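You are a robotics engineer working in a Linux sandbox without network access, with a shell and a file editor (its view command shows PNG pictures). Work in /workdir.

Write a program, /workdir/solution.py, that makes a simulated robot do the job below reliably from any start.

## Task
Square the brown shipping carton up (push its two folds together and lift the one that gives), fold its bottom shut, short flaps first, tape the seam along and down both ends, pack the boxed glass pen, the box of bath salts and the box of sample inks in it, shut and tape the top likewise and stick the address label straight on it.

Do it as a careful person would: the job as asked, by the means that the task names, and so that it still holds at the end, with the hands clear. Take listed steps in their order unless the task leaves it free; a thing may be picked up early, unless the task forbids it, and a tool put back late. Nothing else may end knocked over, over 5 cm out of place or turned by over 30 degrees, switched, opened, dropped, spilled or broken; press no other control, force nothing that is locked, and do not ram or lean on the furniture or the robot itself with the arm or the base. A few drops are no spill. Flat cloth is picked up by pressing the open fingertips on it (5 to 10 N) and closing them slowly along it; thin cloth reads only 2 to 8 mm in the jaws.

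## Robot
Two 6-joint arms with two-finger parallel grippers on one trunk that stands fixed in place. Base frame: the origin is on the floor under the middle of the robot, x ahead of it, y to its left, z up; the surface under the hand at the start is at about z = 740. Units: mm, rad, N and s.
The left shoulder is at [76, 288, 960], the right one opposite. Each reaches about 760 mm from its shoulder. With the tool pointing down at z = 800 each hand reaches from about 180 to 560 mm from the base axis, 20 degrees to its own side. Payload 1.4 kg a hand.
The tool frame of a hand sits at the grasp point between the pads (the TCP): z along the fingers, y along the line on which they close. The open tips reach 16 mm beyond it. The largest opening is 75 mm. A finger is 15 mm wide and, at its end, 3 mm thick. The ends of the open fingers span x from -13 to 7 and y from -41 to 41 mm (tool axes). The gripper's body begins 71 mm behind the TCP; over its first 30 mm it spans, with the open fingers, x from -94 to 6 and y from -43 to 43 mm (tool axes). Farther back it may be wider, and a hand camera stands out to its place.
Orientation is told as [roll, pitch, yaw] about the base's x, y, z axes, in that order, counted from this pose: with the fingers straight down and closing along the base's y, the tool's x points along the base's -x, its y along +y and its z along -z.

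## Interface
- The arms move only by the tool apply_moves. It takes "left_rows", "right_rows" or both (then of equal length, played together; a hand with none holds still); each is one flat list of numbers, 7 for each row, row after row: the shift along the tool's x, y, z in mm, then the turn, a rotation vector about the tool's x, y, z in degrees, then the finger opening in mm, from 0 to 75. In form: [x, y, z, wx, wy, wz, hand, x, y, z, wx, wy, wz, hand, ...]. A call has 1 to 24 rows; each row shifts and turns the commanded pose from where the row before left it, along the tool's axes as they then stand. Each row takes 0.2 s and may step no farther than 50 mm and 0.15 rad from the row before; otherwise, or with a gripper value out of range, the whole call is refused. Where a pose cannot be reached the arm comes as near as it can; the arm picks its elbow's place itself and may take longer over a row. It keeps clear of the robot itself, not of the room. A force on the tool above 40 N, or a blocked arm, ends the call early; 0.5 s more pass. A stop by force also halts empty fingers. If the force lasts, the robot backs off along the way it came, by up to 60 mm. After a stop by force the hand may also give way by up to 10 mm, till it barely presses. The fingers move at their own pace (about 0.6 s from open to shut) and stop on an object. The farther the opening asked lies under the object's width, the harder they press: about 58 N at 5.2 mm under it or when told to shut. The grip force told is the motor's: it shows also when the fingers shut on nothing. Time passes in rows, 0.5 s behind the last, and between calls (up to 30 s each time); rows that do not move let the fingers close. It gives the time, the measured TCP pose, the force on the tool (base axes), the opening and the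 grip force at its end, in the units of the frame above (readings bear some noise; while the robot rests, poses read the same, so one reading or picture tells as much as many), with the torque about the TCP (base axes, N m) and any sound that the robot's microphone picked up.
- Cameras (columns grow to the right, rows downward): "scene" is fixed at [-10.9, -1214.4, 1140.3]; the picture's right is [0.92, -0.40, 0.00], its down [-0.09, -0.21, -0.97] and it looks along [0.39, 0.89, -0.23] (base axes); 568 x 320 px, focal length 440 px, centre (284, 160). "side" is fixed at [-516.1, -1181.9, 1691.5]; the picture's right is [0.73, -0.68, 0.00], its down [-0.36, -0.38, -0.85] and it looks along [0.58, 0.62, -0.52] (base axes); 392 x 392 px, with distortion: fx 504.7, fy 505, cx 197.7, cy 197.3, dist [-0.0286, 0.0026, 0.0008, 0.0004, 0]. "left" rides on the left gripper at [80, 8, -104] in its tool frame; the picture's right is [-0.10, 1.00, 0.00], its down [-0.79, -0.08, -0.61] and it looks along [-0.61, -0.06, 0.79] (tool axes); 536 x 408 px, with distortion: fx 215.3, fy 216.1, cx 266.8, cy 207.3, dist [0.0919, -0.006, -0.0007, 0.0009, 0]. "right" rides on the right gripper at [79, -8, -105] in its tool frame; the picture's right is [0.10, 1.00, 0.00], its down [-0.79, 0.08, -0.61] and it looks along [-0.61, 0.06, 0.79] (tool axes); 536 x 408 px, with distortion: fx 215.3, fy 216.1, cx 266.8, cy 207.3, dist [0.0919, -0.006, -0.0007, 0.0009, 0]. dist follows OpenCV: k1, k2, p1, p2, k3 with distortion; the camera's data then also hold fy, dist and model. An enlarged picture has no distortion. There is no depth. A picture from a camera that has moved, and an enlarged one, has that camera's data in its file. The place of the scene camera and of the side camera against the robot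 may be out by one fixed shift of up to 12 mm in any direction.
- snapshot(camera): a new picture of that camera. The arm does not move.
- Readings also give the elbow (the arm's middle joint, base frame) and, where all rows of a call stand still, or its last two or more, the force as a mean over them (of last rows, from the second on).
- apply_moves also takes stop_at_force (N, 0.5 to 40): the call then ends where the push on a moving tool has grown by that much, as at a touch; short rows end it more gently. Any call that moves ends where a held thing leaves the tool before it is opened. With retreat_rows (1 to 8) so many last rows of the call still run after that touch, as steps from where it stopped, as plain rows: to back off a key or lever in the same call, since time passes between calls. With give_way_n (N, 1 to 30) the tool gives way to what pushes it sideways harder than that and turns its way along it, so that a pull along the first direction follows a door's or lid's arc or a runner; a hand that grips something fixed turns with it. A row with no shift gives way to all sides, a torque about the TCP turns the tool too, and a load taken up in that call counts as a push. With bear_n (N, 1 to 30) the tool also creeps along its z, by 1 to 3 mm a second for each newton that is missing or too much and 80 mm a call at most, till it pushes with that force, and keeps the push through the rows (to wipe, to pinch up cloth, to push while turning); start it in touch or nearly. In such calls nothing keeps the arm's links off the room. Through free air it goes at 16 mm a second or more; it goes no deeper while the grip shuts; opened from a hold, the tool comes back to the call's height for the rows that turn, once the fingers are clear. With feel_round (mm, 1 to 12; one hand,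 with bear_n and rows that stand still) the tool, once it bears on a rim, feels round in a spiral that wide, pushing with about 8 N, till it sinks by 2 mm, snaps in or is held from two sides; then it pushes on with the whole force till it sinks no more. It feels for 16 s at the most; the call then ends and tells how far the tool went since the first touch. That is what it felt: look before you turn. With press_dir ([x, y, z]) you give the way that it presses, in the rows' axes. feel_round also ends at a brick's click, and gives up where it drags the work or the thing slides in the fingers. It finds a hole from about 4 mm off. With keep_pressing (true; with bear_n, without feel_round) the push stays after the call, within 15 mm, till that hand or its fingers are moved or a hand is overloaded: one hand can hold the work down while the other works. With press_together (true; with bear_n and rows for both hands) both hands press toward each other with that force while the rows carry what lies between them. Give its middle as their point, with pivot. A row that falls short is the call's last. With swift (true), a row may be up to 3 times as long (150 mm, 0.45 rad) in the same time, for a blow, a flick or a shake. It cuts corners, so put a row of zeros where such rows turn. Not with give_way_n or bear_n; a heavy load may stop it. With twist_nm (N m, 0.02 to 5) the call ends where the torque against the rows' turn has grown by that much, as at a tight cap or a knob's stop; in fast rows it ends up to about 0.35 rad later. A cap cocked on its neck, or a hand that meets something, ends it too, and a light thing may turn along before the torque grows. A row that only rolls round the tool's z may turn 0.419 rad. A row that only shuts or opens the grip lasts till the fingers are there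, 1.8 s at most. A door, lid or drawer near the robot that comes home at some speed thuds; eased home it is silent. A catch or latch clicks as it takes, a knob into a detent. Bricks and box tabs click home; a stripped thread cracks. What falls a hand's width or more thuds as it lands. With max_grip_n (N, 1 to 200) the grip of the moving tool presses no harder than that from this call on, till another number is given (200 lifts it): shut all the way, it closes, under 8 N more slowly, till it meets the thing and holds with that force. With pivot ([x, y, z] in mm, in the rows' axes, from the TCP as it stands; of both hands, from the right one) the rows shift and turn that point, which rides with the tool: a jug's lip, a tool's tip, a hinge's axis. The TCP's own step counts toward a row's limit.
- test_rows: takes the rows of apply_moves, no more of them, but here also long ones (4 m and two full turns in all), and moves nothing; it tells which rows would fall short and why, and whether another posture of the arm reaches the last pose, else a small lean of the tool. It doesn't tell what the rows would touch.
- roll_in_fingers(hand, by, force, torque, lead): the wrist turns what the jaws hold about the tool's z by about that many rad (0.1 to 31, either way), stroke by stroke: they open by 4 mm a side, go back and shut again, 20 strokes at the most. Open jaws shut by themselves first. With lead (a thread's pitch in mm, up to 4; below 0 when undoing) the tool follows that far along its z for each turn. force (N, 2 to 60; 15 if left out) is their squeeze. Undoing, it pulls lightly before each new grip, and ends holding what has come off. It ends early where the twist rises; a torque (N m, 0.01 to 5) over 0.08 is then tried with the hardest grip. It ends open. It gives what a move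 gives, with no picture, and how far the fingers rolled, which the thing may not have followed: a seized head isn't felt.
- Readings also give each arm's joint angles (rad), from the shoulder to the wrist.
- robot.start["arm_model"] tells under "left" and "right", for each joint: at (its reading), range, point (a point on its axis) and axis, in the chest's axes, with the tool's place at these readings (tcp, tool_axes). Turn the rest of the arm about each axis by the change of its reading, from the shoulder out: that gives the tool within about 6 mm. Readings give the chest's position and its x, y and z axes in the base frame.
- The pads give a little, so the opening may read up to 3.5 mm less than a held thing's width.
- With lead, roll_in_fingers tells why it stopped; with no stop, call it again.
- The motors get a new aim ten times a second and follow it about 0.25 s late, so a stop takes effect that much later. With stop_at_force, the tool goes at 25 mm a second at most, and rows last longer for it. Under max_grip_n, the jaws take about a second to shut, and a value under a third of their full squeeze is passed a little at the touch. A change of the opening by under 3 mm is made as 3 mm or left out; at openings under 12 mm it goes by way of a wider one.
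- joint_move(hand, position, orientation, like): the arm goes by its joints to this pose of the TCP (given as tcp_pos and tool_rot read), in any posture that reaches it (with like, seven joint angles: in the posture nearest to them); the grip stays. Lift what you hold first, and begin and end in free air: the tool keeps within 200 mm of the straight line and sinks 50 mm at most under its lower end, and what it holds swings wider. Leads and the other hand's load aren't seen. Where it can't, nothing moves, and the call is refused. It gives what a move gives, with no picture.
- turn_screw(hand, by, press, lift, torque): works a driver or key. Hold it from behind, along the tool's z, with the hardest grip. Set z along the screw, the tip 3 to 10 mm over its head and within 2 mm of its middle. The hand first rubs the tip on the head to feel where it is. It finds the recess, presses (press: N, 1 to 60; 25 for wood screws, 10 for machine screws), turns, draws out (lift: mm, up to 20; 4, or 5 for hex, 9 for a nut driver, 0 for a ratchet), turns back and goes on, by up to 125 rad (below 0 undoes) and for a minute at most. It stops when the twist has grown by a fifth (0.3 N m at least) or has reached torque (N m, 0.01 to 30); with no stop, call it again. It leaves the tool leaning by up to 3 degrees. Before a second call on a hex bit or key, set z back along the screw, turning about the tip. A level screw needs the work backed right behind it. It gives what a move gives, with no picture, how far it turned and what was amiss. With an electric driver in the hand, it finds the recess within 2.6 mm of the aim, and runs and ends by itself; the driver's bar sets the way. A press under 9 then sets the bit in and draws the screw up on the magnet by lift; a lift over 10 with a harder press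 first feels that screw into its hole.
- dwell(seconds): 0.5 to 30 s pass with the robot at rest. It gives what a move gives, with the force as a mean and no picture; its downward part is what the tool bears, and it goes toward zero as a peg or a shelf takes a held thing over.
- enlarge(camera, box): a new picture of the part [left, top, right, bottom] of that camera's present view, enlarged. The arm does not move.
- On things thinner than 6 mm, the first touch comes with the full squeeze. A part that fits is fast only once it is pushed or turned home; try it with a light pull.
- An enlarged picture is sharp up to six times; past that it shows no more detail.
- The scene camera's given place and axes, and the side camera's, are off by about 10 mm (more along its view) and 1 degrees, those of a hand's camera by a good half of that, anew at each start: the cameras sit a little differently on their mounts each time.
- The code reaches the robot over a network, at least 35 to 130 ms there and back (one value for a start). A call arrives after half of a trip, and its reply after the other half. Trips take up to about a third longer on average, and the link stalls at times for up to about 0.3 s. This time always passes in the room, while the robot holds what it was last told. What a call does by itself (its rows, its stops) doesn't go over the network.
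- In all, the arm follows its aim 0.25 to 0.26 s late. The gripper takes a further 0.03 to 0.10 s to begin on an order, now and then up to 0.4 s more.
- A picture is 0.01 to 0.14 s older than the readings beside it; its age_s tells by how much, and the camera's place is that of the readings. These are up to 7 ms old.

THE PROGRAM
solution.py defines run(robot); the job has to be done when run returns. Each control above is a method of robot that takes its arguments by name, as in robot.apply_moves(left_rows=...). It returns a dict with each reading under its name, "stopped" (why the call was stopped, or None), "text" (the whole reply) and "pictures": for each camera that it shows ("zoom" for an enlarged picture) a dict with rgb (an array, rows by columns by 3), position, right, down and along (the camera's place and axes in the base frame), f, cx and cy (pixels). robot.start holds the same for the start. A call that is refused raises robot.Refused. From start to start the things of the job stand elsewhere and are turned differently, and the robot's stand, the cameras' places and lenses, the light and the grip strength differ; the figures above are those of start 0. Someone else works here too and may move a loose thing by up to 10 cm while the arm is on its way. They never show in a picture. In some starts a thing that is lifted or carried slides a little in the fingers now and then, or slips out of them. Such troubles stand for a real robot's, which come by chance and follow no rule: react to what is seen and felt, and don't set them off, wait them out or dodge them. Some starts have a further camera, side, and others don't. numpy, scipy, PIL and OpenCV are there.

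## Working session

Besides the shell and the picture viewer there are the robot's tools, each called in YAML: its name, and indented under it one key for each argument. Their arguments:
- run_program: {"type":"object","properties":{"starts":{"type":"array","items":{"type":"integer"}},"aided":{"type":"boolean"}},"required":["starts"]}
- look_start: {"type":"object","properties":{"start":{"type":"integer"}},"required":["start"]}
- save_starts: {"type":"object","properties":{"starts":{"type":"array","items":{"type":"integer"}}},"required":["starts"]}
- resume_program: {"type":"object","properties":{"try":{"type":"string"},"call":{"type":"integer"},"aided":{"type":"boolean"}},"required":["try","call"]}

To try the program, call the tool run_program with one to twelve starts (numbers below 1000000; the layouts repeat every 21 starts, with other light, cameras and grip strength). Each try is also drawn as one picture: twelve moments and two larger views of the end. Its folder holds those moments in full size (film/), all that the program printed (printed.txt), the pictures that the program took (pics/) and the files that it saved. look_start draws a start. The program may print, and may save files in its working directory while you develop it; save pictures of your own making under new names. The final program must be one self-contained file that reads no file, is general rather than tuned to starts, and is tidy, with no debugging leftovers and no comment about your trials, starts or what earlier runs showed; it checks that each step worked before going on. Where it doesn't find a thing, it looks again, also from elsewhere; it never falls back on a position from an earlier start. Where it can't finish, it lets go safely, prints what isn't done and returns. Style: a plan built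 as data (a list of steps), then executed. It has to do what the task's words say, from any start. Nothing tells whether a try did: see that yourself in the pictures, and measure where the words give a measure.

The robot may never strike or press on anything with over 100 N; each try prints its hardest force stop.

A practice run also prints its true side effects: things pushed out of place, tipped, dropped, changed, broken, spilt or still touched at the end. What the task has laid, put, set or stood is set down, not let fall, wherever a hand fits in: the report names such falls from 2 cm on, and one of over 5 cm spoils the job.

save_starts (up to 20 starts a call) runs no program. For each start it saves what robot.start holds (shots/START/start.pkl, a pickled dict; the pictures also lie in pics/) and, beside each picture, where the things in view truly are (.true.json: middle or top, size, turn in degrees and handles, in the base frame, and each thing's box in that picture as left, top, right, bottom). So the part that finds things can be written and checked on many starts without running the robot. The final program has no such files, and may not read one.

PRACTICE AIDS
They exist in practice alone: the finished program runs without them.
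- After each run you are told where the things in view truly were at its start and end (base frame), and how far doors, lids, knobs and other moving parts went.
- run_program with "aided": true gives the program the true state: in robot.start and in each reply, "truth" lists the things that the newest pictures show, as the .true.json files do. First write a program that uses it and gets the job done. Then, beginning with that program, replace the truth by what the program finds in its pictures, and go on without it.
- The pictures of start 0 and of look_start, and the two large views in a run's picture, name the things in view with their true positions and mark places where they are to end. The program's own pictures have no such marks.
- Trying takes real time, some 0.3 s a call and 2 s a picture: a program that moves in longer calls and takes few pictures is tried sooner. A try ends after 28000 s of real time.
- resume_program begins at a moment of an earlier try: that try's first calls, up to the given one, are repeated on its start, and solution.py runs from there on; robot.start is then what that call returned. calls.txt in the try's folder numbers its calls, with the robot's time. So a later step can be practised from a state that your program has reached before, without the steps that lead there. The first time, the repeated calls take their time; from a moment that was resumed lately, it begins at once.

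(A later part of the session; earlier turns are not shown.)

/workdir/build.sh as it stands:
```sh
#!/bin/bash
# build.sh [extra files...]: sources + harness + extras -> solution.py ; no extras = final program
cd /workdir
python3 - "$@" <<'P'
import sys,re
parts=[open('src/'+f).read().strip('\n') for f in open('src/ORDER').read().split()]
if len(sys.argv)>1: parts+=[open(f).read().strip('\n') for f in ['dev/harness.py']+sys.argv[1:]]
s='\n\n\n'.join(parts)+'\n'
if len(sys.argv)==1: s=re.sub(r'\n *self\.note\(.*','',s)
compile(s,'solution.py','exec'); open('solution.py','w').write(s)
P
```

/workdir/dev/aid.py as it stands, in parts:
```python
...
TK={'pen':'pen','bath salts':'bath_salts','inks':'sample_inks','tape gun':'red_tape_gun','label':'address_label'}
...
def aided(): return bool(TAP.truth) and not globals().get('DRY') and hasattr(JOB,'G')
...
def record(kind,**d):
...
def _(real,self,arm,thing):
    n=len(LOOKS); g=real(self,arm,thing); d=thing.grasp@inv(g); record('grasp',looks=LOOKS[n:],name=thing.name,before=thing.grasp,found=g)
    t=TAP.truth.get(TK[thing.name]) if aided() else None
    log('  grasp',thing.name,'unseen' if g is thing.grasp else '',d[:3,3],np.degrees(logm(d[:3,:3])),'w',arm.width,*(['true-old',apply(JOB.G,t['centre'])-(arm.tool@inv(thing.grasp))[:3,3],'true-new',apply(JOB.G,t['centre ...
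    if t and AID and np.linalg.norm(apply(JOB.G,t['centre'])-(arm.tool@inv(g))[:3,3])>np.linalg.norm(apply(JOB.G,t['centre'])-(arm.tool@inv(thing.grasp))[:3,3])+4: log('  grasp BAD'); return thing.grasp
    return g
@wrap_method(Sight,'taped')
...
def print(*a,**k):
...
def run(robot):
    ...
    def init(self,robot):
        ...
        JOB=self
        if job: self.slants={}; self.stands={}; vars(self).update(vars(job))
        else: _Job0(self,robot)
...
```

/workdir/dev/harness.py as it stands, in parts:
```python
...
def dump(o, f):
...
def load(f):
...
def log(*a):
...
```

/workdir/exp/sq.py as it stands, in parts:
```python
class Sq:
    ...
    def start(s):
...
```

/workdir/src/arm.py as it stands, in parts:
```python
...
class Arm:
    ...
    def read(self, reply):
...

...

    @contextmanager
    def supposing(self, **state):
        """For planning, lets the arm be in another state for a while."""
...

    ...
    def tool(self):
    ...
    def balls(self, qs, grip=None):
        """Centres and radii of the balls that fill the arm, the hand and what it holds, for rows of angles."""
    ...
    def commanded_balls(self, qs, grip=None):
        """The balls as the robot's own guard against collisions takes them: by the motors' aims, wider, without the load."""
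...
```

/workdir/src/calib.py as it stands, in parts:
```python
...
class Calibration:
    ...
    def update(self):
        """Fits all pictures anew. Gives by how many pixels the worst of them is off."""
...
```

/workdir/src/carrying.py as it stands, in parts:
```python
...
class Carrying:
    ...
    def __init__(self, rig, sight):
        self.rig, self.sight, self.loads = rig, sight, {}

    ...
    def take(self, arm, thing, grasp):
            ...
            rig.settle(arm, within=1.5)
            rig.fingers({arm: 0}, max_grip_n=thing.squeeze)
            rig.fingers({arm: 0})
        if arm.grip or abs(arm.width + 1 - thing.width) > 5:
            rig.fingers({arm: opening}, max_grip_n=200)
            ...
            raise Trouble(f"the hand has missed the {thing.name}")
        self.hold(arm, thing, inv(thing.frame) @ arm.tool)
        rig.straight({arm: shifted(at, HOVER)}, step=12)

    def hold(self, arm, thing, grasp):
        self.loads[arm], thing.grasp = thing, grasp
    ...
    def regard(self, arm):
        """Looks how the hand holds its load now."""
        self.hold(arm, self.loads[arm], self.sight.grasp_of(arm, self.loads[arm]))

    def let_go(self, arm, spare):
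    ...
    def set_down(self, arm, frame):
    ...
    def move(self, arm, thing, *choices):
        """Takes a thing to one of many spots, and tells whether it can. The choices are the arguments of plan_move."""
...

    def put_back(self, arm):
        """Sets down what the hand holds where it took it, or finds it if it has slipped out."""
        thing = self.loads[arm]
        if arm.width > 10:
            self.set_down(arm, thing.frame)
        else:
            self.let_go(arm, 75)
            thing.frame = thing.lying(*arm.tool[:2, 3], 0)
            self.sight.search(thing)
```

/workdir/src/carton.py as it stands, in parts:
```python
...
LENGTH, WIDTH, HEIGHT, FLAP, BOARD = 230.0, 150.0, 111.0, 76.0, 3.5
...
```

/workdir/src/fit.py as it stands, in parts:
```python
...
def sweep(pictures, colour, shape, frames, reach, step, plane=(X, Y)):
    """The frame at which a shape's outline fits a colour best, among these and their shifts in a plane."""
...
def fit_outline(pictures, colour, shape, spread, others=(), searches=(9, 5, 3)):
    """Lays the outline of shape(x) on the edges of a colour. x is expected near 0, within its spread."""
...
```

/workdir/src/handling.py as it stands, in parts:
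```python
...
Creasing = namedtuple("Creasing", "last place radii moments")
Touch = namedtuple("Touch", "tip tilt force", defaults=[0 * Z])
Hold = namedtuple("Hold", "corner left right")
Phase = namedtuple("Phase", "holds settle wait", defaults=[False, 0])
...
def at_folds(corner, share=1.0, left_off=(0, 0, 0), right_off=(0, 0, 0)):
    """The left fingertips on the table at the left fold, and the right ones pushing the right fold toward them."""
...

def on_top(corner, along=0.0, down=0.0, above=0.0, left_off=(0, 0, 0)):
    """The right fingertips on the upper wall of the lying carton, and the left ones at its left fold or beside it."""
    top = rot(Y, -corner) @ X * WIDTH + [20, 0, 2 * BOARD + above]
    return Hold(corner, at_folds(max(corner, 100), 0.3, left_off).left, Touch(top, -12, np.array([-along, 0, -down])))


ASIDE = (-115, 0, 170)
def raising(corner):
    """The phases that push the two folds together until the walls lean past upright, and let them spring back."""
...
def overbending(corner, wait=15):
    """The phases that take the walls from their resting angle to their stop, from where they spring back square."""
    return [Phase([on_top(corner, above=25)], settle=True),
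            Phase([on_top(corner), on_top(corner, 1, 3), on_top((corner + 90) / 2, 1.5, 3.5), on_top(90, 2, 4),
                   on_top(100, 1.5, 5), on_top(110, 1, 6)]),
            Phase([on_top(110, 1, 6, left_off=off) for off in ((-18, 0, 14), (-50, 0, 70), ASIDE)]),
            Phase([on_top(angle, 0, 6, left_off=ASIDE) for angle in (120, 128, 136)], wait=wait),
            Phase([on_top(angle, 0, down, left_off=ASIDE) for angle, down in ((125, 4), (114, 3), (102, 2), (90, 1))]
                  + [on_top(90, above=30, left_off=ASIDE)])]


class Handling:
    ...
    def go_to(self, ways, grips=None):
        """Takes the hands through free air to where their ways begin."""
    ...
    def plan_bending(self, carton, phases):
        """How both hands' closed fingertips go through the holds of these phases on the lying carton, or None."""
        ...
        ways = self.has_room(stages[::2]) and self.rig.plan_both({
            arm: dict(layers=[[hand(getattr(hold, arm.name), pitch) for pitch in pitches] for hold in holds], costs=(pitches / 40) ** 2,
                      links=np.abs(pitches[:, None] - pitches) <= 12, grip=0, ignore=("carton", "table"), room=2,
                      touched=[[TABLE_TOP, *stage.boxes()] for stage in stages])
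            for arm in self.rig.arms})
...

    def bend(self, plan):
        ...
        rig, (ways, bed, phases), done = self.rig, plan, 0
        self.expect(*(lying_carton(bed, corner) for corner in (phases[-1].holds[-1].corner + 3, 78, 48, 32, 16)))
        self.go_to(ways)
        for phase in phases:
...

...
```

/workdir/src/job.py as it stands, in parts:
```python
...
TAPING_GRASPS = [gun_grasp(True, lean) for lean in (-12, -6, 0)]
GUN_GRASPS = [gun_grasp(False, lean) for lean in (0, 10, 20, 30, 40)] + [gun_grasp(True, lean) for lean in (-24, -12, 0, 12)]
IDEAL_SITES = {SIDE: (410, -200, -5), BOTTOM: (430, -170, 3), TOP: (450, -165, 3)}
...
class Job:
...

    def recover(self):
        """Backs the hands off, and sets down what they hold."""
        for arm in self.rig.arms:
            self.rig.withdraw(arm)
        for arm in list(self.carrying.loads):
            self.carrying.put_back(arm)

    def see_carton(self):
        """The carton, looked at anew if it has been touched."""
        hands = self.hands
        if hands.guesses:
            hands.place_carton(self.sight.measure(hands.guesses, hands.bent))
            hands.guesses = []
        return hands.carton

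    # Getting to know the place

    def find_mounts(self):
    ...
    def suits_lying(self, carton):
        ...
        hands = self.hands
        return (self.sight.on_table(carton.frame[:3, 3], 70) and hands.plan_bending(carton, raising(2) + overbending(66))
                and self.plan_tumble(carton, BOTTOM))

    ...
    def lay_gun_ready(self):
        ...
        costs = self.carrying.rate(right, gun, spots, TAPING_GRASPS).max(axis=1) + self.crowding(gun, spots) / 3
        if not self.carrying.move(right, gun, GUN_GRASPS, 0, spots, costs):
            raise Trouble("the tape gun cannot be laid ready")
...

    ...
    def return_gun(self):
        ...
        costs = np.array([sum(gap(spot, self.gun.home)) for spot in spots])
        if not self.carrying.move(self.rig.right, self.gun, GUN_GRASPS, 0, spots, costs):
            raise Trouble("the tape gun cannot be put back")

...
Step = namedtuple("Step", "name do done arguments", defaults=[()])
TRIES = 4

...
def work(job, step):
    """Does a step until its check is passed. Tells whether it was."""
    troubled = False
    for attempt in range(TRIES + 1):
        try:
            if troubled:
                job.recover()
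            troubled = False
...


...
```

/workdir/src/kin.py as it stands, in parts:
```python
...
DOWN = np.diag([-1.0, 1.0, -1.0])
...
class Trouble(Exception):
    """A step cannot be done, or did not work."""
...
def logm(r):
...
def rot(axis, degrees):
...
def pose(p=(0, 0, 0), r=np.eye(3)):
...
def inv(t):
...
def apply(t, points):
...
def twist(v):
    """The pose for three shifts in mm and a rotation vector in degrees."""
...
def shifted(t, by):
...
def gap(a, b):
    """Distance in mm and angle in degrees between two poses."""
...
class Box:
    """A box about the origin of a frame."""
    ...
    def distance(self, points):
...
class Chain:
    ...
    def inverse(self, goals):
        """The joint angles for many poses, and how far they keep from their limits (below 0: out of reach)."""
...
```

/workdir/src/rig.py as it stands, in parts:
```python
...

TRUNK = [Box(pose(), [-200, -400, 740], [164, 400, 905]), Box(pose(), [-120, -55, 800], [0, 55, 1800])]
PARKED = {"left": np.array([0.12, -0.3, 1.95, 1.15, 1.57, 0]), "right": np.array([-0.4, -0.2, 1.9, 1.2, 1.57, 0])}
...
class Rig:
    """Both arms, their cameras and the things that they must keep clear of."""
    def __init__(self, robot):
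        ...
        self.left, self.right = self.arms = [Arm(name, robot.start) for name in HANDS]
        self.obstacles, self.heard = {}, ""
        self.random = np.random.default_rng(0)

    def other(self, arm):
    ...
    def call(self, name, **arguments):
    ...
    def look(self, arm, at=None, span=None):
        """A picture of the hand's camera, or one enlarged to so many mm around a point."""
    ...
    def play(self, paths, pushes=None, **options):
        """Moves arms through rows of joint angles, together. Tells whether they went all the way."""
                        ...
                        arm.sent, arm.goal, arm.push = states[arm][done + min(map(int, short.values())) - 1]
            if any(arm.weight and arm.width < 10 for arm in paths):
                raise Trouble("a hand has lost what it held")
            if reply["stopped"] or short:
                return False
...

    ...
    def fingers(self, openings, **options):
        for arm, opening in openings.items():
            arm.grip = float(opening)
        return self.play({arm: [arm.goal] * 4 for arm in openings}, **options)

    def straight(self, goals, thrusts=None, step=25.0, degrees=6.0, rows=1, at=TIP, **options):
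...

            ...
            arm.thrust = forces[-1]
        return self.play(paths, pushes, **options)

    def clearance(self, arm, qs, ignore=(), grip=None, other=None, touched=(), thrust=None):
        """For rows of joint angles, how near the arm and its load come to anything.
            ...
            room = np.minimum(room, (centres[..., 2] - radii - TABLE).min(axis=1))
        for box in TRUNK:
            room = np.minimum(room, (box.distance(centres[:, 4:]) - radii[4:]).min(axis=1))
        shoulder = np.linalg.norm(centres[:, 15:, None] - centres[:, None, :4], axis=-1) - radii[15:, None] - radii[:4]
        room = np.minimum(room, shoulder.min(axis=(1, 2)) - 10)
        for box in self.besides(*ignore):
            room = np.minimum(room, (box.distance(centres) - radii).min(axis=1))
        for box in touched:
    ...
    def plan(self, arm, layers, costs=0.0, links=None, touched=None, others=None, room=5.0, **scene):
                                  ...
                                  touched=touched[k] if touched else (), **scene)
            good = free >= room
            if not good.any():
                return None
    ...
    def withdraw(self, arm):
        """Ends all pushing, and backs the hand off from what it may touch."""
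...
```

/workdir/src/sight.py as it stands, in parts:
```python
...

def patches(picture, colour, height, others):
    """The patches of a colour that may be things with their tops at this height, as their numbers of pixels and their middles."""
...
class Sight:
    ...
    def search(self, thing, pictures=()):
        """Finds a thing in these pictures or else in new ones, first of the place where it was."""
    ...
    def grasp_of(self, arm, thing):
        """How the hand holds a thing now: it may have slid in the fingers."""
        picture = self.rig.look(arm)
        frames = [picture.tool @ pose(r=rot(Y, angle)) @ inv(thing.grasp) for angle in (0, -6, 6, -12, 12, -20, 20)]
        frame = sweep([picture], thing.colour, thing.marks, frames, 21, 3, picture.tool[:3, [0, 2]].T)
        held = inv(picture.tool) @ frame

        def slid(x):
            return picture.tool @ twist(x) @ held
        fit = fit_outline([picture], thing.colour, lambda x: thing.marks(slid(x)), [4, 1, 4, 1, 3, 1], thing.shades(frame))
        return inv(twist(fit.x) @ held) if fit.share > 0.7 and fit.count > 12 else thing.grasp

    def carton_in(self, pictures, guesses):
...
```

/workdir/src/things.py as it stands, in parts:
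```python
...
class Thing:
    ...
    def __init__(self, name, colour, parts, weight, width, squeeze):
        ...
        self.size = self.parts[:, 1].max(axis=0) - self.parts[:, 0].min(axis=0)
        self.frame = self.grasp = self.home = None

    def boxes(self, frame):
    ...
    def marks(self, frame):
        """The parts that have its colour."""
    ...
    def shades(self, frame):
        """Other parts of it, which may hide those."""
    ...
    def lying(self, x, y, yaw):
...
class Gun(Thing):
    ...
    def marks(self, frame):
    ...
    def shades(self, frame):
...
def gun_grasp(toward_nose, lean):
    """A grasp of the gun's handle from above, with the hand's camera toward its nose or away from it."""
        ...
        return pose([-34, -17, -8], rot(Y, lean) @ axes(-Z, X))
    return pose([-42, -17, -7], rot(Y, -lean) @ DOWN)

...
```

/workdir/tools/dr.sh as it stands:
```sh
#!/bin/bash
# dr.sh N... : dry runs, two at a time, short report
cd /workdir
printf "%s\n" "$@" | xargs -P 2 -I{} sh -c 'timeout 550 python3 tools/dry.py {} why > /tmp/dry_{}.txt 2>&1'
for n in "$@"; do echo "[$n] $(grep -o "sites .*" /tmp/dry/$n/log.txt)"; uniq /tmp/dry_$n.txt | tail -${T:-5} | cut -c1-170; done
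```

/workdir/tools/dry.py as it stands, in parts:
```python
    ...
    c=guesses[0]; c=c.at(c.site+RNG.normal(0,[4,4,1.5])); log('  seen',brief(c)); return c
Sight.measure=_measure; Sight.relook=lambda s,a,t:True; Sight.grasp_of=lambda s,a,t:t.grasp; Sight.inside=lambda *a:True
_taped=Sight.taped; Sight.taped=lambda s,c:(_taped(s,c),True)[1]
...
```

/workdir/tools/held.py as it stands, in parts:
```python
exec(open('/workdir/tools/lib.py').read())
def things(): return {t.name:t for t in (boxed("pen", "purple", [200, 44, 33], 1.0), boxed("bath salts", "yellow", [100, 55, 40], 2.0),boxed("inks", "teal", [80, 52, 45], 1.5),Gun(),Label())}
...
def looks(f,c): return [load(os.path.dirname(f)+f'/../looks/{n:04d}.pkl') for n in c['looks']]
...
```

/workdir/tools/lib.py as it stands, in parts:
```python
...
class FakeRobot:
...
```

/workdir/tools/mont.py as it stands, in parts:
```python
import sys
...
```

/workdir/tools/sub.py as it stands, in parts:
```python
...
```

View /workdir/start0/pics/000_side.png

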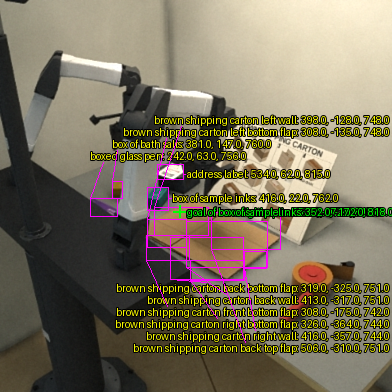

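```bash
cd /workdir && cat > exp/probe.py <<'E'
def run(robot):
    rig=Rig(robot); out=[]
    for arm,ys in ((rig.left,(-60,30,120,420)),(rig.right,(-140,-30,-450))):
        for y in ys:
            for z in (765,800,830,860):
                for yaw in (90,):
                    best=None
                    for yw in (yaw,-yaw):
                        T=[pose([x,y,z],rot(Z,yw)@DOWN) for x in (290,150)]
                        qs,sl=arm.motors.inverse(np.array(T))
                        if best is None or sl.min()>best[0]: best=sl.min(),T
                    T=best[1]; keys=[arm.reading,shifted(T[0],(960-z)*Z),T[0],T[1]]; rows=[]
                    for a,b in zip(keys,keys[1:]):
                        s=inv(a)@b; rows+=[*s[:3,3],*np.degrees(logm(s[:3,:3])),75]
                    try: t=robot.test_rows(**{arm.name+'_rows':[float(v) for v in rows]})['text']
                    except robot.Refused as e: t='REF '+str(e)
                    out.append((arm.name,y,z,T,t))
    pickle.dump((out,robot.start['arm_model']),open('probe.pkl','wb'))
E
./build.sh dev/aid.py exp/probe.py; python3 tools/mont.py /tmp/m.png 3 1 runs/036_start4/pics/3*_right.png runs/038_start4/pics/327_right.png runs/047_start4/pics/*_right.png runs/018_start4/pics/144_right.png
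```

```text
(no output)
```

run_program:
  starts: [0]

```text
start 0: the program ran to its end; ended at 2 s after 28 calls; force stops 0; side effects: none; picture: runs/061_start0/film.png
truly, at the start (base frame, mm): brown shipping carton middle [401.0, -168.0, 742.0], turned -86.0 degrees; boxed glass pen middle [242.0, 63.0, 756.0], turned -83.0 degrees; brown shipping carton inside top [352.0, -172.0, 818.0], turned -86.0 degrees; box of bath salts middle [381.0, 147.0, 760.0], turned -46.0 degrees; box of sample inks middle [416.0, 22.0, 762.0], turned 27.0 degrees; address label middle [534.0, 62.0, 815.0], turned -78.0 degrees; brown shipping carton back bottom flap middle [319.0, -325.0, 751.0], turned to 0.0 degrees (shut 90.0, open 0.0); brown shipping carton back wall middle [413.0, -317.0, 751.0], turned to 178.0 degrees (shut 90.0, open 0.0); brown shipping carton front bottom flap middle [308.0, -175.0, 742.0], turned to 0.0 degrees (shut 90.0, open 0.0); brown shipping carton right bottom flap middle [326.0, -364.0, 744.0], turned to -0.0 degrees (shut 90.0, open 0.0); brown shipping carton left bottom flap middle [308.0, -135.0, 748.0], turned to 0.0 degrees (shut 90.0, open 0.0); brown shipping carton right wall middle [416.0, -357.0, 744.0], turned to 2.0 degrees (shut 90.0, open 0.0); brown shipping carton left wall middle [398.0, -128.0, 748.0], turned to 2.0 degrees (shut 90.0, open 0.0); brown shipping carton back top flap middle [506.0, -310.0, 751.0], turned to 0.0 degrees (shut 90.0, open 0.0); brown shipping carton front top flap middle [495.0, -161.0, 742.0], turned to 0.0 degrees (shut 90.0, open 0.0); brown shipping carton right top flap middle [506.0, -350.0, 744.0], turned to -0.0 degrees (shut 90.0, open 0.0)
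truly, at the end (base frame, mm): brown shipping carton middle [401.0, -168.0, 742.0], turned -86.0 degrees; boxed glass pen middle [242.0, 63.0, 756.0], turned -83.0 degrees; brown shipping carton inside top [352.0, -172.0, 818.0], turned -86.0 degrees; box of bath salts middle [381.0, 147.0, 760.0], turned -46.0 degrees; box of sample inks middle [416.0, 22.0, 762.0], turned 27.0 degrees; address label middle [534.0, 62.0, 815.0], turned -78.0 degrees; brown shipping carton back bottom flap middle [319.0, -325.0, 751.0], turned to 0.0 degrees (shut 90.0, open 0.0); brown shipping carton back wall middle [413.0, -317.0, 751.0], turned to 178.0 degrees (shut 90.0, open 0.0); brown shipping carton front bottom flap middle [308.0, -175.0, 742.0], turned to 0.0 degrees (shut 90.0, open 0.0); brown shipping carton right bottom flap middle [326.0, -364.0, 744.0], turned to -0.0 degrees (shut 90.0, open 0.0); brown shipping carton left bottom flap middle [308.0, -135.0, 748.0], turned to 0.0 degrees (shut 90.0, open 0.0); brown shipping carton right wall middle [416.0, -357.0, 744.0], turned to 2.0 degrees (shut 90.0, open 0.0); brown shipping carton left wall middle [398.0, -128.0, 748.0], turned to 2.0 degrees (shut 90.0, open 0.0); brown shipping carton back top flap middle [506.0, -310.0, 751.0], turned to 0.0 degrees (shut 90.0, open 0.0); brown shipping carton front top flap middle [495.0, -161.0, 742.0], turned to 0.0 degrees (shut 90.0, open 0.0); brown shipping carton right top flap middle [506.0, -350.0, 744.0], turned to -0.0 degrees (shut 90.0, open 0.0)
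truly, parts that move: brown shipping carton back bottom flap turns from 90 (shut) to 0 (open) degrees: 0 at the start, 0 to 0 on the way, 0 at the end; brown shipping carton back wall turns from 90 (shut) to 0 (open) degrees: 178 at the start, 178 to 178 on the way, 178 at the end; brown shipping carton front bottom flap turns from 90 (shut) to 0 (open) degrees: 0 at the start, 0 to 0 on the way, 0 at the end; brown shipping carton right bottom flap turns from 90 (shut) to 0 (open) degrees: -0 at the start, -0 to -0 on the way, -0 at the end; brown shipping carton left bottom flap turns from 90 (shut) to 0 (open) degrees: 0 at the start, 0 to 0 on the way, 0 at the end; brown shipping carton right wall turns from 90 (shut) to 0 (open) degrees: 2 at the start, 2 to 2 on the way, 2 at the end; brown shipping carton left wall turns from 90 (shut) to 0 (open) degrees: 2 at the start, 2 to 2 on the way, 2 at the end; brown shipping carton back top flap turns from 90 (shut) to 0 (open) degrees: 0 at the start, 0 to 0 on the way, 0 at the end
```

View /tmp/m.png

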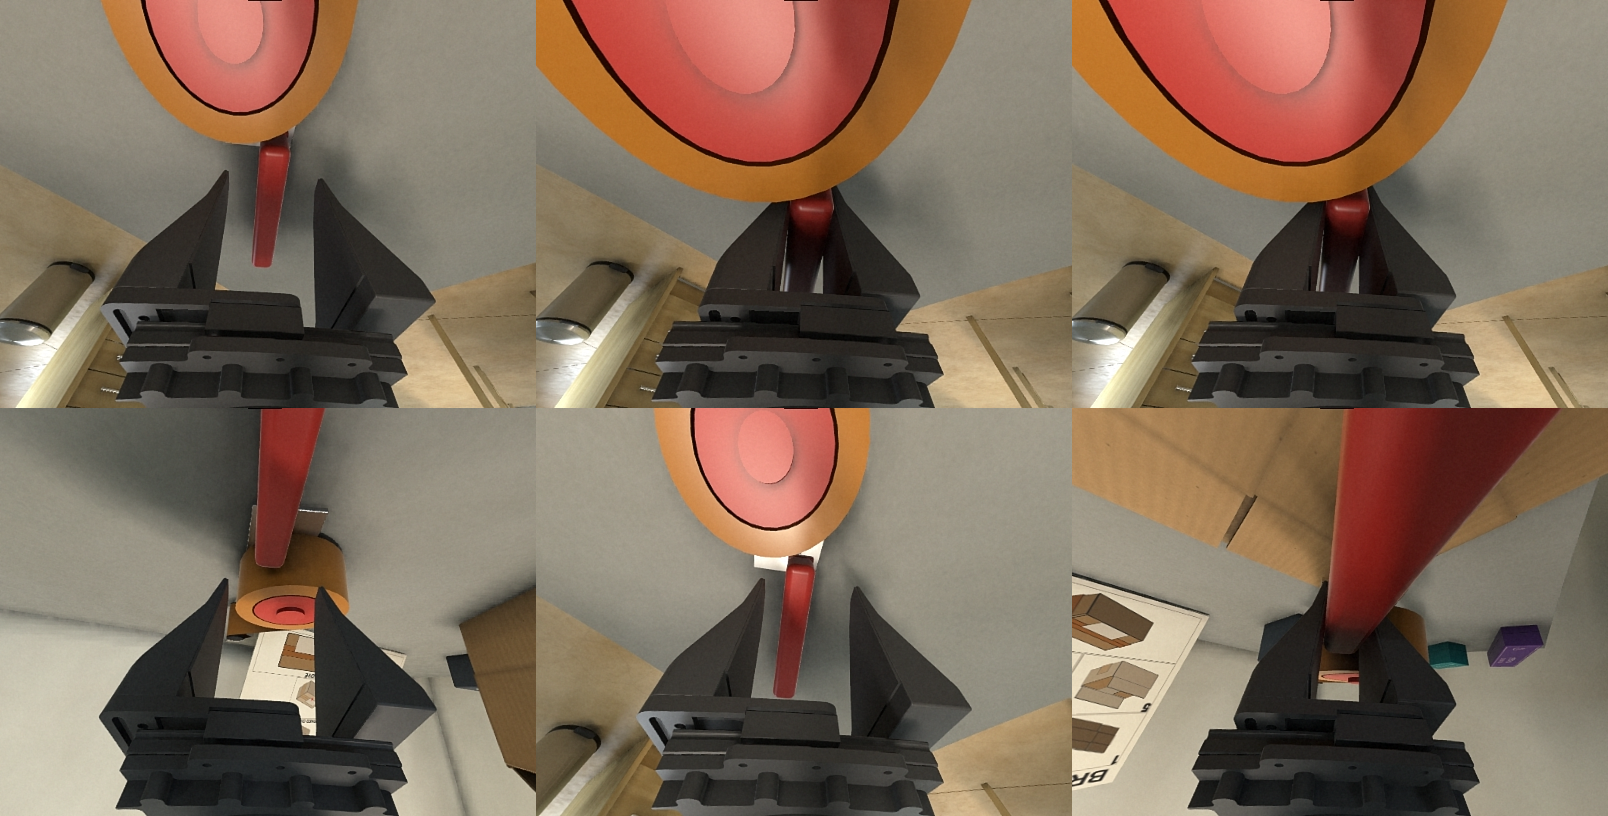

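```bash
cd /workdir && cat > /tmp/t2.py <<'E'
exec(open('/workdir/tools/lib.py').read())
out,_=pickle.load(open('/workdir/runs/061_start0/probe.pkl','rb')); rig=Rig(FakeRobot(0))
print(out[0][-1][:400])
for name,y,z,T,t in out:
    a=getattr(rig,name); m=re.search(r"row 3[^;]*?(body|reach|joint|limit)[^;]*; short by ([\d.]+)",t)
    if not m: print(name,y,z,t[:150].replace('\n',' ')); continue
    P=shifted(T[1],X*float(m[2])); qs,sl=a.chain.inverse(P); c,r=a.balls(qs,75); d=TRUNK[0].distance(c[0])-r; d[:4]=999; k=d.argmin()
    print(name,y,z,m[1],P[0,3],k,c[0,k].round(),r[k],d[k].round())
E
python3 /tmp/t2.py
```

```text
left hand would fall short: row 1, 3 (row 1: joint 4 at its end (1 is at the shoulder); short by 18.0 mm and 0.192 rad; no clear posture reaches the last pose from here)
left -60 765 left hand would fall short: row 1, 3 (row 1: joint 4 at its end (1 is at the shoulder); short by 18.0 mm and 0.192 rad; no clear posture reaches the l
left -60 800 left hand would fall short: row 1, 3 (row 1: joint 4 at its end (1 is at the shoulder); short by 18.0 mm and 0.192 rad; no clear posture reaches the l
left -60 830 left hand would fall short: row 1, 3 (row 1: joint 4 at its end (1 is at the shoulder); short by 18.0 mm and 0.192 rad; no clear posture reaches the l
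left -60 860 left hand would fall short: row 1, 3 (row 1: joint 4 at its end (1 is at the shoulder); short by 18.0 mm and 0.192 rad; no clear posture reaches the l
left 30 765 body 229.0 36 [179.  24. 825.] 12.0 3.0
left 30 800 body 229.0 36 [179.  24. 860.] 12.0 3.0
left 30 830 body 216.0 36 [166.  24. 890.] 12.0 -10.0
left 30 860 body 207.0 40 [158.  24. 902.] 12.0 -15.0
left 120 765 body 229.0 36 [179. 114. 825.] 12.0 3.0
left 120 800 body 229.0 36 [179. 114. 860.] 12.0 3.0
left 120 830 body 216.0 36 [166. 114. 890.] 12.0 -10.0
left 120 860 body 207.0 40 [158. 114. 902.] 12.0 -15.0
left 420 765 body 229.0 35 [180. 426. 825.] 12.0 18.0
left 420 800 body 229.0 35 [180. 426. 860.] 12.0 18.0
left 420 830 body 216.0 35 [167. 426. 890.] 12.0 14.0
left 420 860 body 207.0 55 [168. 417. 848.] 4.0 13.0
right -140 765 body 229.0 33 [ 180. -108.  825.] 12.0 4.0
right -140 800 body 229.0 35 [ 180. -134.  860.] 12.0 4.0
right -140 830 body 216.0 31 [167. -82. 890.] 12.0 -9.0
right -140 860 body 207.0 39 [ 159. -134.  902.] 12.0 -15.0
right -30 765 right hand would fall short: row 1, 2, 3 (row 1: the arm would meet the other arm; short by 53.0 mm and 0.349 rad; no clear posture reaches the last p
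right -30 800 right hand would fall short: row 1, 2, 3 (row 1: the arm would meet the other arm; short by 53.0 mm and 0.349 rad; no clear posture reaches the last p
right -30 830 right hand would fall short: row 1, 2, 3 (row 1: the arm would meet the other arm; short by 53.0 mm and 0.349 rad; no clear posture reaches the last p
right -30 860 right hand would fall short: row 1, 2, 3 (row 1: the arm would meet the other arm; short by 53.0 mm and 0.349 rad; no clear posture reaches the last p
right -450 765 every row is in reach
right -450 800 every row is in reach
right -450 830 every row is in reach
right -450 860 every row is in reach
```

```bash
cd /workdir && cat > /tmp/t3.py <<'E'
exec(open('/workdir/tools/held.py').read())
for f in sorted(glob.glob('/workdir/runs/060*/cases/*_grasp.pkl')):
    c=load(f); p=looks(f,c)[0]; th=things()[c['name']]; g=c['before']; out=[]
    for k in range(3):
        held=inv(g); fit=fit_outline([p],th.colour,lambda x: th.marks(p.tool@twist(x)@held),[4,1,4,.5,2.5,.5],th.shades(p.tool@held),(7,4,3))
        g=inv(twist(fit.x)@held); out.append(f'{fit.x[[0,1,2,4]]} {fit.share:.2f} {fit.count}')
    print(th.name,*out,fit.spread[[0,2,4]],sep=' | ')
E
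python3 /tmp/t3.py
```

```text
bath salts | [ 0.  -1.2  1.9  0.3] 1.00 52 | [-0.  -0.1  0.1 -0. ] 1.00 51 | [ 0.  0. -0.  0.] 1.00 50 | [0.3 0.5 0.7]
pen | [-0.3 -1.8  2.7 -0.3] 1.00 34 | [-0.  -0.1  0.4  0.2] 1.00 33 | [-0.  -0.   0.2  0.2] 1.00 33 | [4.  1.4 1.2]
pen | [0.1 0.3 3.1 0.7] 1.00 37 | [0.  0.  0.2 0.1] 1.00 37 | [-0. -0.  0.  0.] 1.00 38 | [4.  0.9 0.8]
pen | [ 0.  -0.7  3.3 -0. ] 1.00 35 | [ 0.  -0.1  0.5  0.3] 1.00 35 | [ 0.  -0.1  0.2  0.2] 1.00 35 | [4.  1.4 1.2]
bath salts | [-2.1 -0.1  4.   0.4] 0.98 41 | [-0.1  0.1  0.2 -0. ] 0.98 43 | [ 0.   0.1 -0.   0. ] 0.98 42 | [0.3 0.7 0.5]
inks | [-1.6  0.9  4.   0.2] 1.00 38 | [-0.   0.1  0.2 -0.1] 1.00 37 | [ 0.  0. -0.  0.] 1.00 39 | [0.4 0.9 0.9]
tape gun | [-0.8 -0.  -0.4 -1.1] 0.36 28 | [-0.5  0.  -2.2 -0.9] 0.21 20 | [ 0.4  0.1 -0.6  0.1] 0.31 11 | [2.3 2.6 0.7]
```

```bash
cd /workdir && python3 - <<'E'
exec(open('/workdir/tools/sub.py').read())
sub('src/rig.py',
('TRUNK = [Box(pose(), [-200, -400, 740], [164, 400, 905])','TRUNK = [Box(pose(), [-200, -420, 740], [164, 420, 885])'),
('''        for box in TRUNK:
            room = np.minimum(room, (box.distance(centres[:, 4:]) - radii[4:]).min(axis=1))
''','''        for box in TRUNK:
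            room = np.minimum(room, (box.distance(centres[:, 4:]) - radii[4:]).min(axis=1))
        if room.min() < 30:
            hand, sizes = arm.commanded_balls(qs, grip)
            room = np.minimum(room, (TRUNK[0].distance(hand[:, len(arm.link_of):]) - sizes[len(arm.link_of):]).min(axis=1) - 3)
'''),
('''            if any(arm.weight and arm.width < 10 for arm in paths):
                raise Trouble("a hand has lost what it held")
''','''            if any(arm.has_lost_load() for arm in paths):
                raise Trouble("a hand has lost what it held")
'''),
('''        for arm, opening in openings.items():
            arm.grip = float(opening)
        return self.play({arm: [arm.goal] * 4 for arm in openings}, **options)
''','''        """Opens or shuts fingers, and waits till they are at rest."""
        for arm, opening in openings.items():
            arm.grip = float(opening)
        for _ in range(3):
            before = {arm: arm.width for arm in openings}
            self.play({arm: [arm.goal] * 3 for arm in openings}, **options)
            if all(min(abs(arm.width - arm.grip), 4 * abs(arm.width - before[arm])) < 3 for arm in openings):
                break
'''),
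('''        return self.play(paths, pushes, **options)

    def clearance''','''        if not self.play(paths, pushes, **options):
            raise Trouble("a move has been stopped short")

    def clearance'''))
sub('src/arm.py',
('''    @contextmanager
    def supposing''','''    def has_lost_load(self):
        return self.weight > 0 and self.width < 10

    @contextmanager
    def supposing'''))
sub('src/things.py',
('''        self.frame = self.grasp = self.home = None
''','''        self.frame = self.grasp = self.seen_grasp = self.home = None
'''),
('''    return pose([-42, -17, -7], rot(Y, -lean) @ DOWN)''','''    return pose([-62 + lean / 1.5, -17, -7], rot(Y, -lean) @ DOWN)'''))
sub('src/sight.py',
('''        """How the hand holds a thing now: it may have slid in the fingers."""
        picture = self.rig.look(arm)
        frames = [picture.tool @ pose(r=rot(Y, angle)) @ inv(thing.grasp) for angle in (0, -6, 6, -12, 12, -20, 20)]
        frame = sweep([picture], thing.colour, thing.marks, frames, 21, 3, picture.tool[:3, [0, 2]].T)
        held = inv(picture.tool) @ frame

        def slid(x):
            return picture.tool @ twist(x) @ held
        fit = fit_outline([picture], thing.colour, lambda x: thing.marks(slid(x)), [4, 1, 4, 1, 3, 1], thing.shades(frame))
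        return inv(twist(fit.x) @ held) if fit.share > 0.7 and fit.count > 12 else thing.grasp
''','''        """How the hand's camera sees it hold a thing, or None."""
        picture, grasp = self.rig.look(arm), thing.grasp if thing.seen_grasp is None else thing.seen_grasp
        found = fit_grasp(picture, thing, grasp)
        if found is None and thing.seen_grasp is not None:
            frames = [picture.tool @ pose(r=rot(Y, angle)) @ inv(grasp) for angle in (0, -6, 6, -12, 12, -20, 20)]
            frame = sweep([picture], thing.colour, thing.marks, frames, 21, 3, picture.tool[:3, [0, 2]].T)
            found = fit_grasp(picture, thing, inv(frame) @ picture.tool)
        return found
'''),
('''def patches(''','''def fit_grasp(picture, thing, grasp):
    """The grasp, near to this one, in which a hand's picture shows the thing that it holds; or None."""
    for _ in range(2):
        frame = picture.tool @ inv(grasp)
        fit = fit_outline([picture], thing.colour, lambda x: thing.marks(frame @ grasp @ twist(x) @ inv(grasp)),
                          [4, 1, 4, 0.5, 2.5, 0.5], thing.shades(frame), (7, 4, 3))
        grasp = grasp @ inv(twist(fit.x))
    return grasp if fit.share > 0.8 and fit.count > 12 else None


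def patches('''))
sub('src/carrying.py',
('''            rig.fingers({arm: 0}, max_grip_n=thing.squeeze)
            rig.fingers({arm: 0})
''','''            rig.fingers({arm: 0}, max_grip_n=thing.squeeze)
'''),
('''        self.hold(arm, thing, inv(thing.frame) @ arm.tool)
''','''        self.hold(arm, thing, inv(thing.frame) @ arm.tool)
        thing.seen_grasp = None
        thing.seen_grasp = self.sight.grasp_of(arm, thing)
'''),
('''        """Looks how the hand holds its load now."""
        self.hold(arm, self.loads[arm], self.sight.grasp_of(arm, self.loads[arm]))
''','''        """Looks whether the load has slid in the fingers, and tells so."""
        thing = self.loads[arm]
        seen = None if thing.seen_grasp is None else self.sight.grasp_of(arm, thing)
        if seen is None or np.less(gap(seen, thing.seen_grasp), (2.5, 1.5)).all():
            return False
        self.hold(arm, thing, thing.grasp @ inv(thing.seen_grasp) @ seen)
        thing.seen_grasp = seen
        return True
'''),
('''    def put_back(self, arm):
        """Sets down what the hand holds where it took it, or finds it if it has slipped out."""
        thing = self.loads[arm]
        if arm.width > 10:
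            self.set_down(arm, thing.frame)
        else:
            self.let_go(arm, 75)
            thing.frame = thing.lying(*arm.tool[:2, 3], 0)
            self.sight.search(thing)
''','''    def recover(self):
        """Backs the hands off. Sets down what they hold where they took it, and finds what has slipped out of them."""
        rig = self.rig
        rig.call("dwell", seconds=1)
        for arm, thing in list(self.loads.items()):
            if arm.has_lost_load():
                self.let_go(arm, 75)
                self.lost.append(thing)
                thing.frame = thing.lying(*arm.tool[:2, 3], 0)
        for arm in rig.arms:
            rig.withdraw(arm)
        for arm, thing in list(self.loads.items()):
            self.set_down(arm, thing.frame)
        while self.lost:
            self.sight.search(self.lost[0])
            self.lost.pop(0)
'''),
("self.rig, self.sight, self.loads = rig, sight, {}","self.rig, self.sight, self.loads, self.lost = rig, sight, {}, []"))
sub('src/job.py',
('''    def recover(self):
        """Backs the hands off, and sets down what they hold."""
        for arm in self.rig.arms:
            self.rig.withdraw(arm)
        for arm in list(self.carrying.loads):
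            self.carrying.put_back(arm)

''',''),
("job.recover()","job.carrying.recover()"),
("GUN_GRASPS = [gun_grasp(False, lean) for lean in (0, 10, 20, 30, 40)] + [gun_grasp(True, lean) for lean in (-24, -12, 0, 12)]",
 "GUN_GRASPS = ([gun_grasp(False, lean) for lean in (30, 22, 14, 6)] + [gun_grasp(True, lean) for lean in (-12, -24, 0, 10)], [0, 0.5, 2, 5, 0, 0.3, 0.3, 2])"),
("self.carrying.move(right, gun, GUN_GRASPS, 0, spots, costs)","self.carrying.move(right, gun, *GUN_GRASPS, spots, costs)"),
("self.gun, GUN_GRASPS, 0, spots","self.gun, *GUN_GRASPS, spots"),
("hands.plan_bending(carton, raising(2) + overbending(66))\n                and self.plan_tumble","hands.plan_bending(carton, raising(2))\n                and hands.plan_bending(carton, overbending(64)) and self.plan_tumble"),
("TRIES = 4","TRIES = 5"))
sub('src/handling.py',
('Touch = namedtuple("Touch", "tip tilt force", defaults=[0 * Z])','Touch = namedtuple("Touch", "tip tilt force opening", defaults=[0 * Z, 0])'),
('''def on_top(corner, along=0.0, down=0.0, above=0.0, left_off=(0, 0, 0)):
    """The right fingertips on the upper wall of the lying carton, and the left ones at its left fold or beside it."""
    top = rot(Y, -corner) @ X * WIDTH + [20, 0, 2 * BOARD + above]
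    return Hold(corner, at_folds(max(corner, 100), 0.3, left_off).left, Touch(top, -12, np.array([-along, 0, -down])))
''','''def astride(corner, along=0.0, down=0.0, right_off=(0, 0, 0), left_off=(0, 0, 0), opening=32):
    """The right fingers astride the raised fold, one on the upper wall and one on the right wall; the left ones at the left fold."""
    tilt, slope = np.interp(corner, [104, 136], [-30, -10]), np.radians(max(corner, 60))
    half = rot(Y, -tilt) @ X * opening / 2
    fold = LENGTH / 2 * X + rot(Y, -corner) @ X * WIDTH + BOARD * np.array([1 / np.tan(slope / 2), 0, 2])
    on_wall = fold + 2 * half[2] * np.array([1 / np.tan(slope), 0, 1])
    return Hold(corner, at_folds(max(corner, 100), 0.7, left_off).left,
                Touch(on_wall - half + right_off, tilt, np.array([-along, 0, -down]), opening))
'''),
('''    return [Phase([on_top(corner, above=25)], settle=True),
            Phase([on_top(corner), on_top(corner, 1, 3), on_top((corner + 90) / 2, 1.5, 3.5), on_top(90, 2, 4),
                   on_top(100, 1.5, 5), on_top(110, 1, 6)]),
            Phase([on_top(110, 1, 6, left_off=off) for off in ((-18, 0, 14), (-50, 0, 70), ASIDE)]),
            Phase([on_top(angle, 0, 6, left_off=ASIDE) for angle in (120, 128, 136)], wait=wait),
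            Phase([on_top(angle, 0, down, left_off=ASIDE) for angle, down in ((125, 4), (114, 3), (102, 2), (90, 1))]
                  + [on_top(90, above=30, left_off=ASIDE)])]
''','''    return [Phase([astride(corner, right_off=(12, 0, 34)), astride(corner, right_off=(11, 0, 6))], settle=True),
            Phase([astride(corner, 0, 1, (9, 0, 0)), astride(corner, 1, 1.5), astride((corner + 90) / 2, 3, 2.5), astride(90, 3.5, 3),
                   astride(102, 3.5, 4), astride(114, 1, 7.5)]),
            Phase([astride(114, 0.5, 7.5, left_off=off) for off in ((-18, 0, 14), (-50, 0, 70), ASIDE)]),
            Phase([astride(angle, 0, 7, left_off=ASIDE) for angle in (121, 128, 136)], wait=wait),
            Phase([astride(angle, 0, down, (4, 0, 0), ASIDE) for angle, down in ((125, 4), (114, 3), (102, 2), (90, 1))]
                  + [astride(90, 0, 0, off, ASIDE) for off in ((10, 0, 6), (14, 0, 36))])]
'''),
('''            arm: dict(layers=[[hand(getattr(hold, arm.name), pitch) for pitch in pitches] for hold in holds], costs=(pitches / 40) ** 2,
                      links=np.abs(pitches[:, None] - pitches) <= 12, grip=0, ignore=("carton", "table"), room=2,
''','''            arm: dict(layers=[[hand(getattr(hold, arm.name), pitch) for pitch in pitches] for hold in holds], costs=(pitches / 40) ** 2,
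                      links=np.abs(pitches[:, None] - pitches) <= 12, grip=getattr(holds[0], arm.name).opening, ignore=("carton", "table"), room=2,
'''),
('''(phases[-1].holds[-1].corner + 3, 78, 48, 32, 16)))
        self.go_to(ways)''','''(phases[-1].holds[-1].corner + 3, 78, 48, 32, 16)))
        self.go_to(ways, {arm: getattr(phases[0].holds[0], arm.name).opening for arm in ways})'''))
sub('dev/aid.py',
('''    n=len(LOOKS); g=real(self,arm,thing); d=thing.grasp@inv(g); record('grasp',looks=LOOKS[n:],name=thing.name,before=thing.grasp,found=g)
    t=TAP.truth.get(TK[thing.name]) if aided() else None
    log('  grasp',thing.name,'unseen' if g is thing.grasp else '',d[:3,3],np.degrees(logm(d[:3,:3])),'w',arm.width,*(['true-old',apply(JOB.G,t['centre'])-(arm.tool@inv(thing.grasp))[:3,3],'true-new',apply(JOB.G,t['centre'])-(arm.tool@inv(g))[:3,3],t['tilt']] if t else []))
    if t and AID and np.linalg.norm(apply(JOB.G,t['centre'])-(arm.tool@inv(g))[:3,3])>np.linalg.norm(apply(JOB.G,t['centre'])-(arm.tool@inv(thing.grasp))[:3,3])+4: log('  grasp BAD'); return thing.grasp
    return g''','''    n=len(LOOKS); g=real(self,arm,thing); old=thing.grasp if thing.seen_grasp is None else thing.seen_grasp; record('grasp',looks=LOOKS[n:],name=thing.name,before=old,found=g)
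    t=TAP.truth.get(TK[thing.name]) if aided() else None; d=None if g is None else inv(g)@old
    log('  grasp0' if thing.seen_grasp is None else '  grasp',thing.name,*(['unseen'] if g is None else [d[:3,3],np.degrees(logm(d[:3,:3]))]),'w',arm.width,*(['true-old',apply(JOB.G,t['centre'])-(arm.tool@inv(thing.grasp))[:3,3],t['tilt']] if t else []))
    return g'''),
("        if job: self.slants={}; self.stands={}; vars(self).update(vars(job))","        if job: self.slants={}; self.stands={}; vars(self).update(vars(job)); vars(self.carrying).setdefault('lost',[])"))
E
sed -i 's/Sight.grasp_of=lambda s,a,t:t.grasp/Sight.grasp_of=lambda s,a,t:None/' tools/dry.py
./build.sh dev/aid.py; T=4 tools/dr.sh 3 0
```

```text
[3] sites {1: [435, -165, 3], -1: [430, -170, 3], 0: [410, -200, -5]} {1: 40, -1: 40} {1: [435, -165, 3], -1: [430, -170, 3]}
Done.
3 dry: robot s 1036 cpu s 73
[0] sites {1: [405, -165, 3], -1: [415, -170, 3], 0: [380, -215, -5]} {1: 40, -1: 33} {1: [390, -165, 3], -1: [400, -170, 3]}
square the carton: the hands cannot reach the carton's folds
stopped after step 8
0 dry: robot s 169 cpu s 33
```

```bash
cd /workdir && sed -n '/STEP 6/,$p' /tmp/dry/0/log.txt | cut -c1-200 | head -30
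```

```text
102 84s STEP 6 slide the flat carton to its site
106 93s   seen [405.9, -240.4, 6.0] up0.00 c2.0 [0,0,0,0] [0,0,0,0]
114 105s   poor view left 0.83 ((290, 400), (40, 75))
116 108s   seen [373.9, -291.8, -4.5] up0.00 c2.0 [0,0,0,0] [0,0,0,0]
116 108s   end True cpu2
116 108s STEP 7 push the carton's folds together
132 155s   seen [382.5, -244.9, -5.5] up0.00 c65.0 [0,0,0,0] [0,0,0,0]
132 155s   end True cpu2
132 155s STEP 8 square the carton
132 155s   no plan left 20 layers: 8:-0['touched']
132 155s PRINT square the carton: the hands cannot reach the carton's folds
135 158s   no plan left 20 layers: 8:-0['touched']
135 158s PRINT square the carton: the hands cannot reach the carton's folds
138 161s   no plan left 20 layers: 8:-0['touched']
138 161s PRINT square the carton: the hands cannot reach the carton's folds
141 164s   no plan left 20 layers: 8:-0['touched']
141 164s PRINT square the carton: the hands cannot reach the carton's folds
144 166s   no plan left 20 layers: 8:-0['touched']
144 166s PRINT square the carton: the hands cannot reach the carton's folds
147 169s   end False cpu1
147 169s PRINT stopped after step 8
147 169s PRINT 0 dry: robot s 169 cpu s 33
```

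```bash
cd /workdir && python3 - <<'E'
exec(open('/workdir/tools/sub.py').read())
sub('src/handling.py',("for off in ((-18, 0, 14), (-50, 0, 70), ASIDE)]","for off in ((-26, 0, 10), (-62, 0, 60), ASIDE)]"))
sub('src/rig.py',("good = free >= room\n","good = free >= room - self.squeeze\n"),
('''        self.obstacles, self.heard = {}, ""
''','''        self.obstacles, self.heard = {}, ""
        self.squeeze = 0.0                                        # mm by which plans may cut into their safety margins
'''))
sub('src/job.py',('''            troubled = False
            if step.done''','''            job.rig.squeeze, troubled = 1.5 * attempt * troubled, False
            if step.done'''))
E
./build.sh dev/aid.py; (T=4 tools/dr.sh 0 2 1 5 6 7 > /tmp/drall.txt 2>&1 &)
```

```text
(no output)
```

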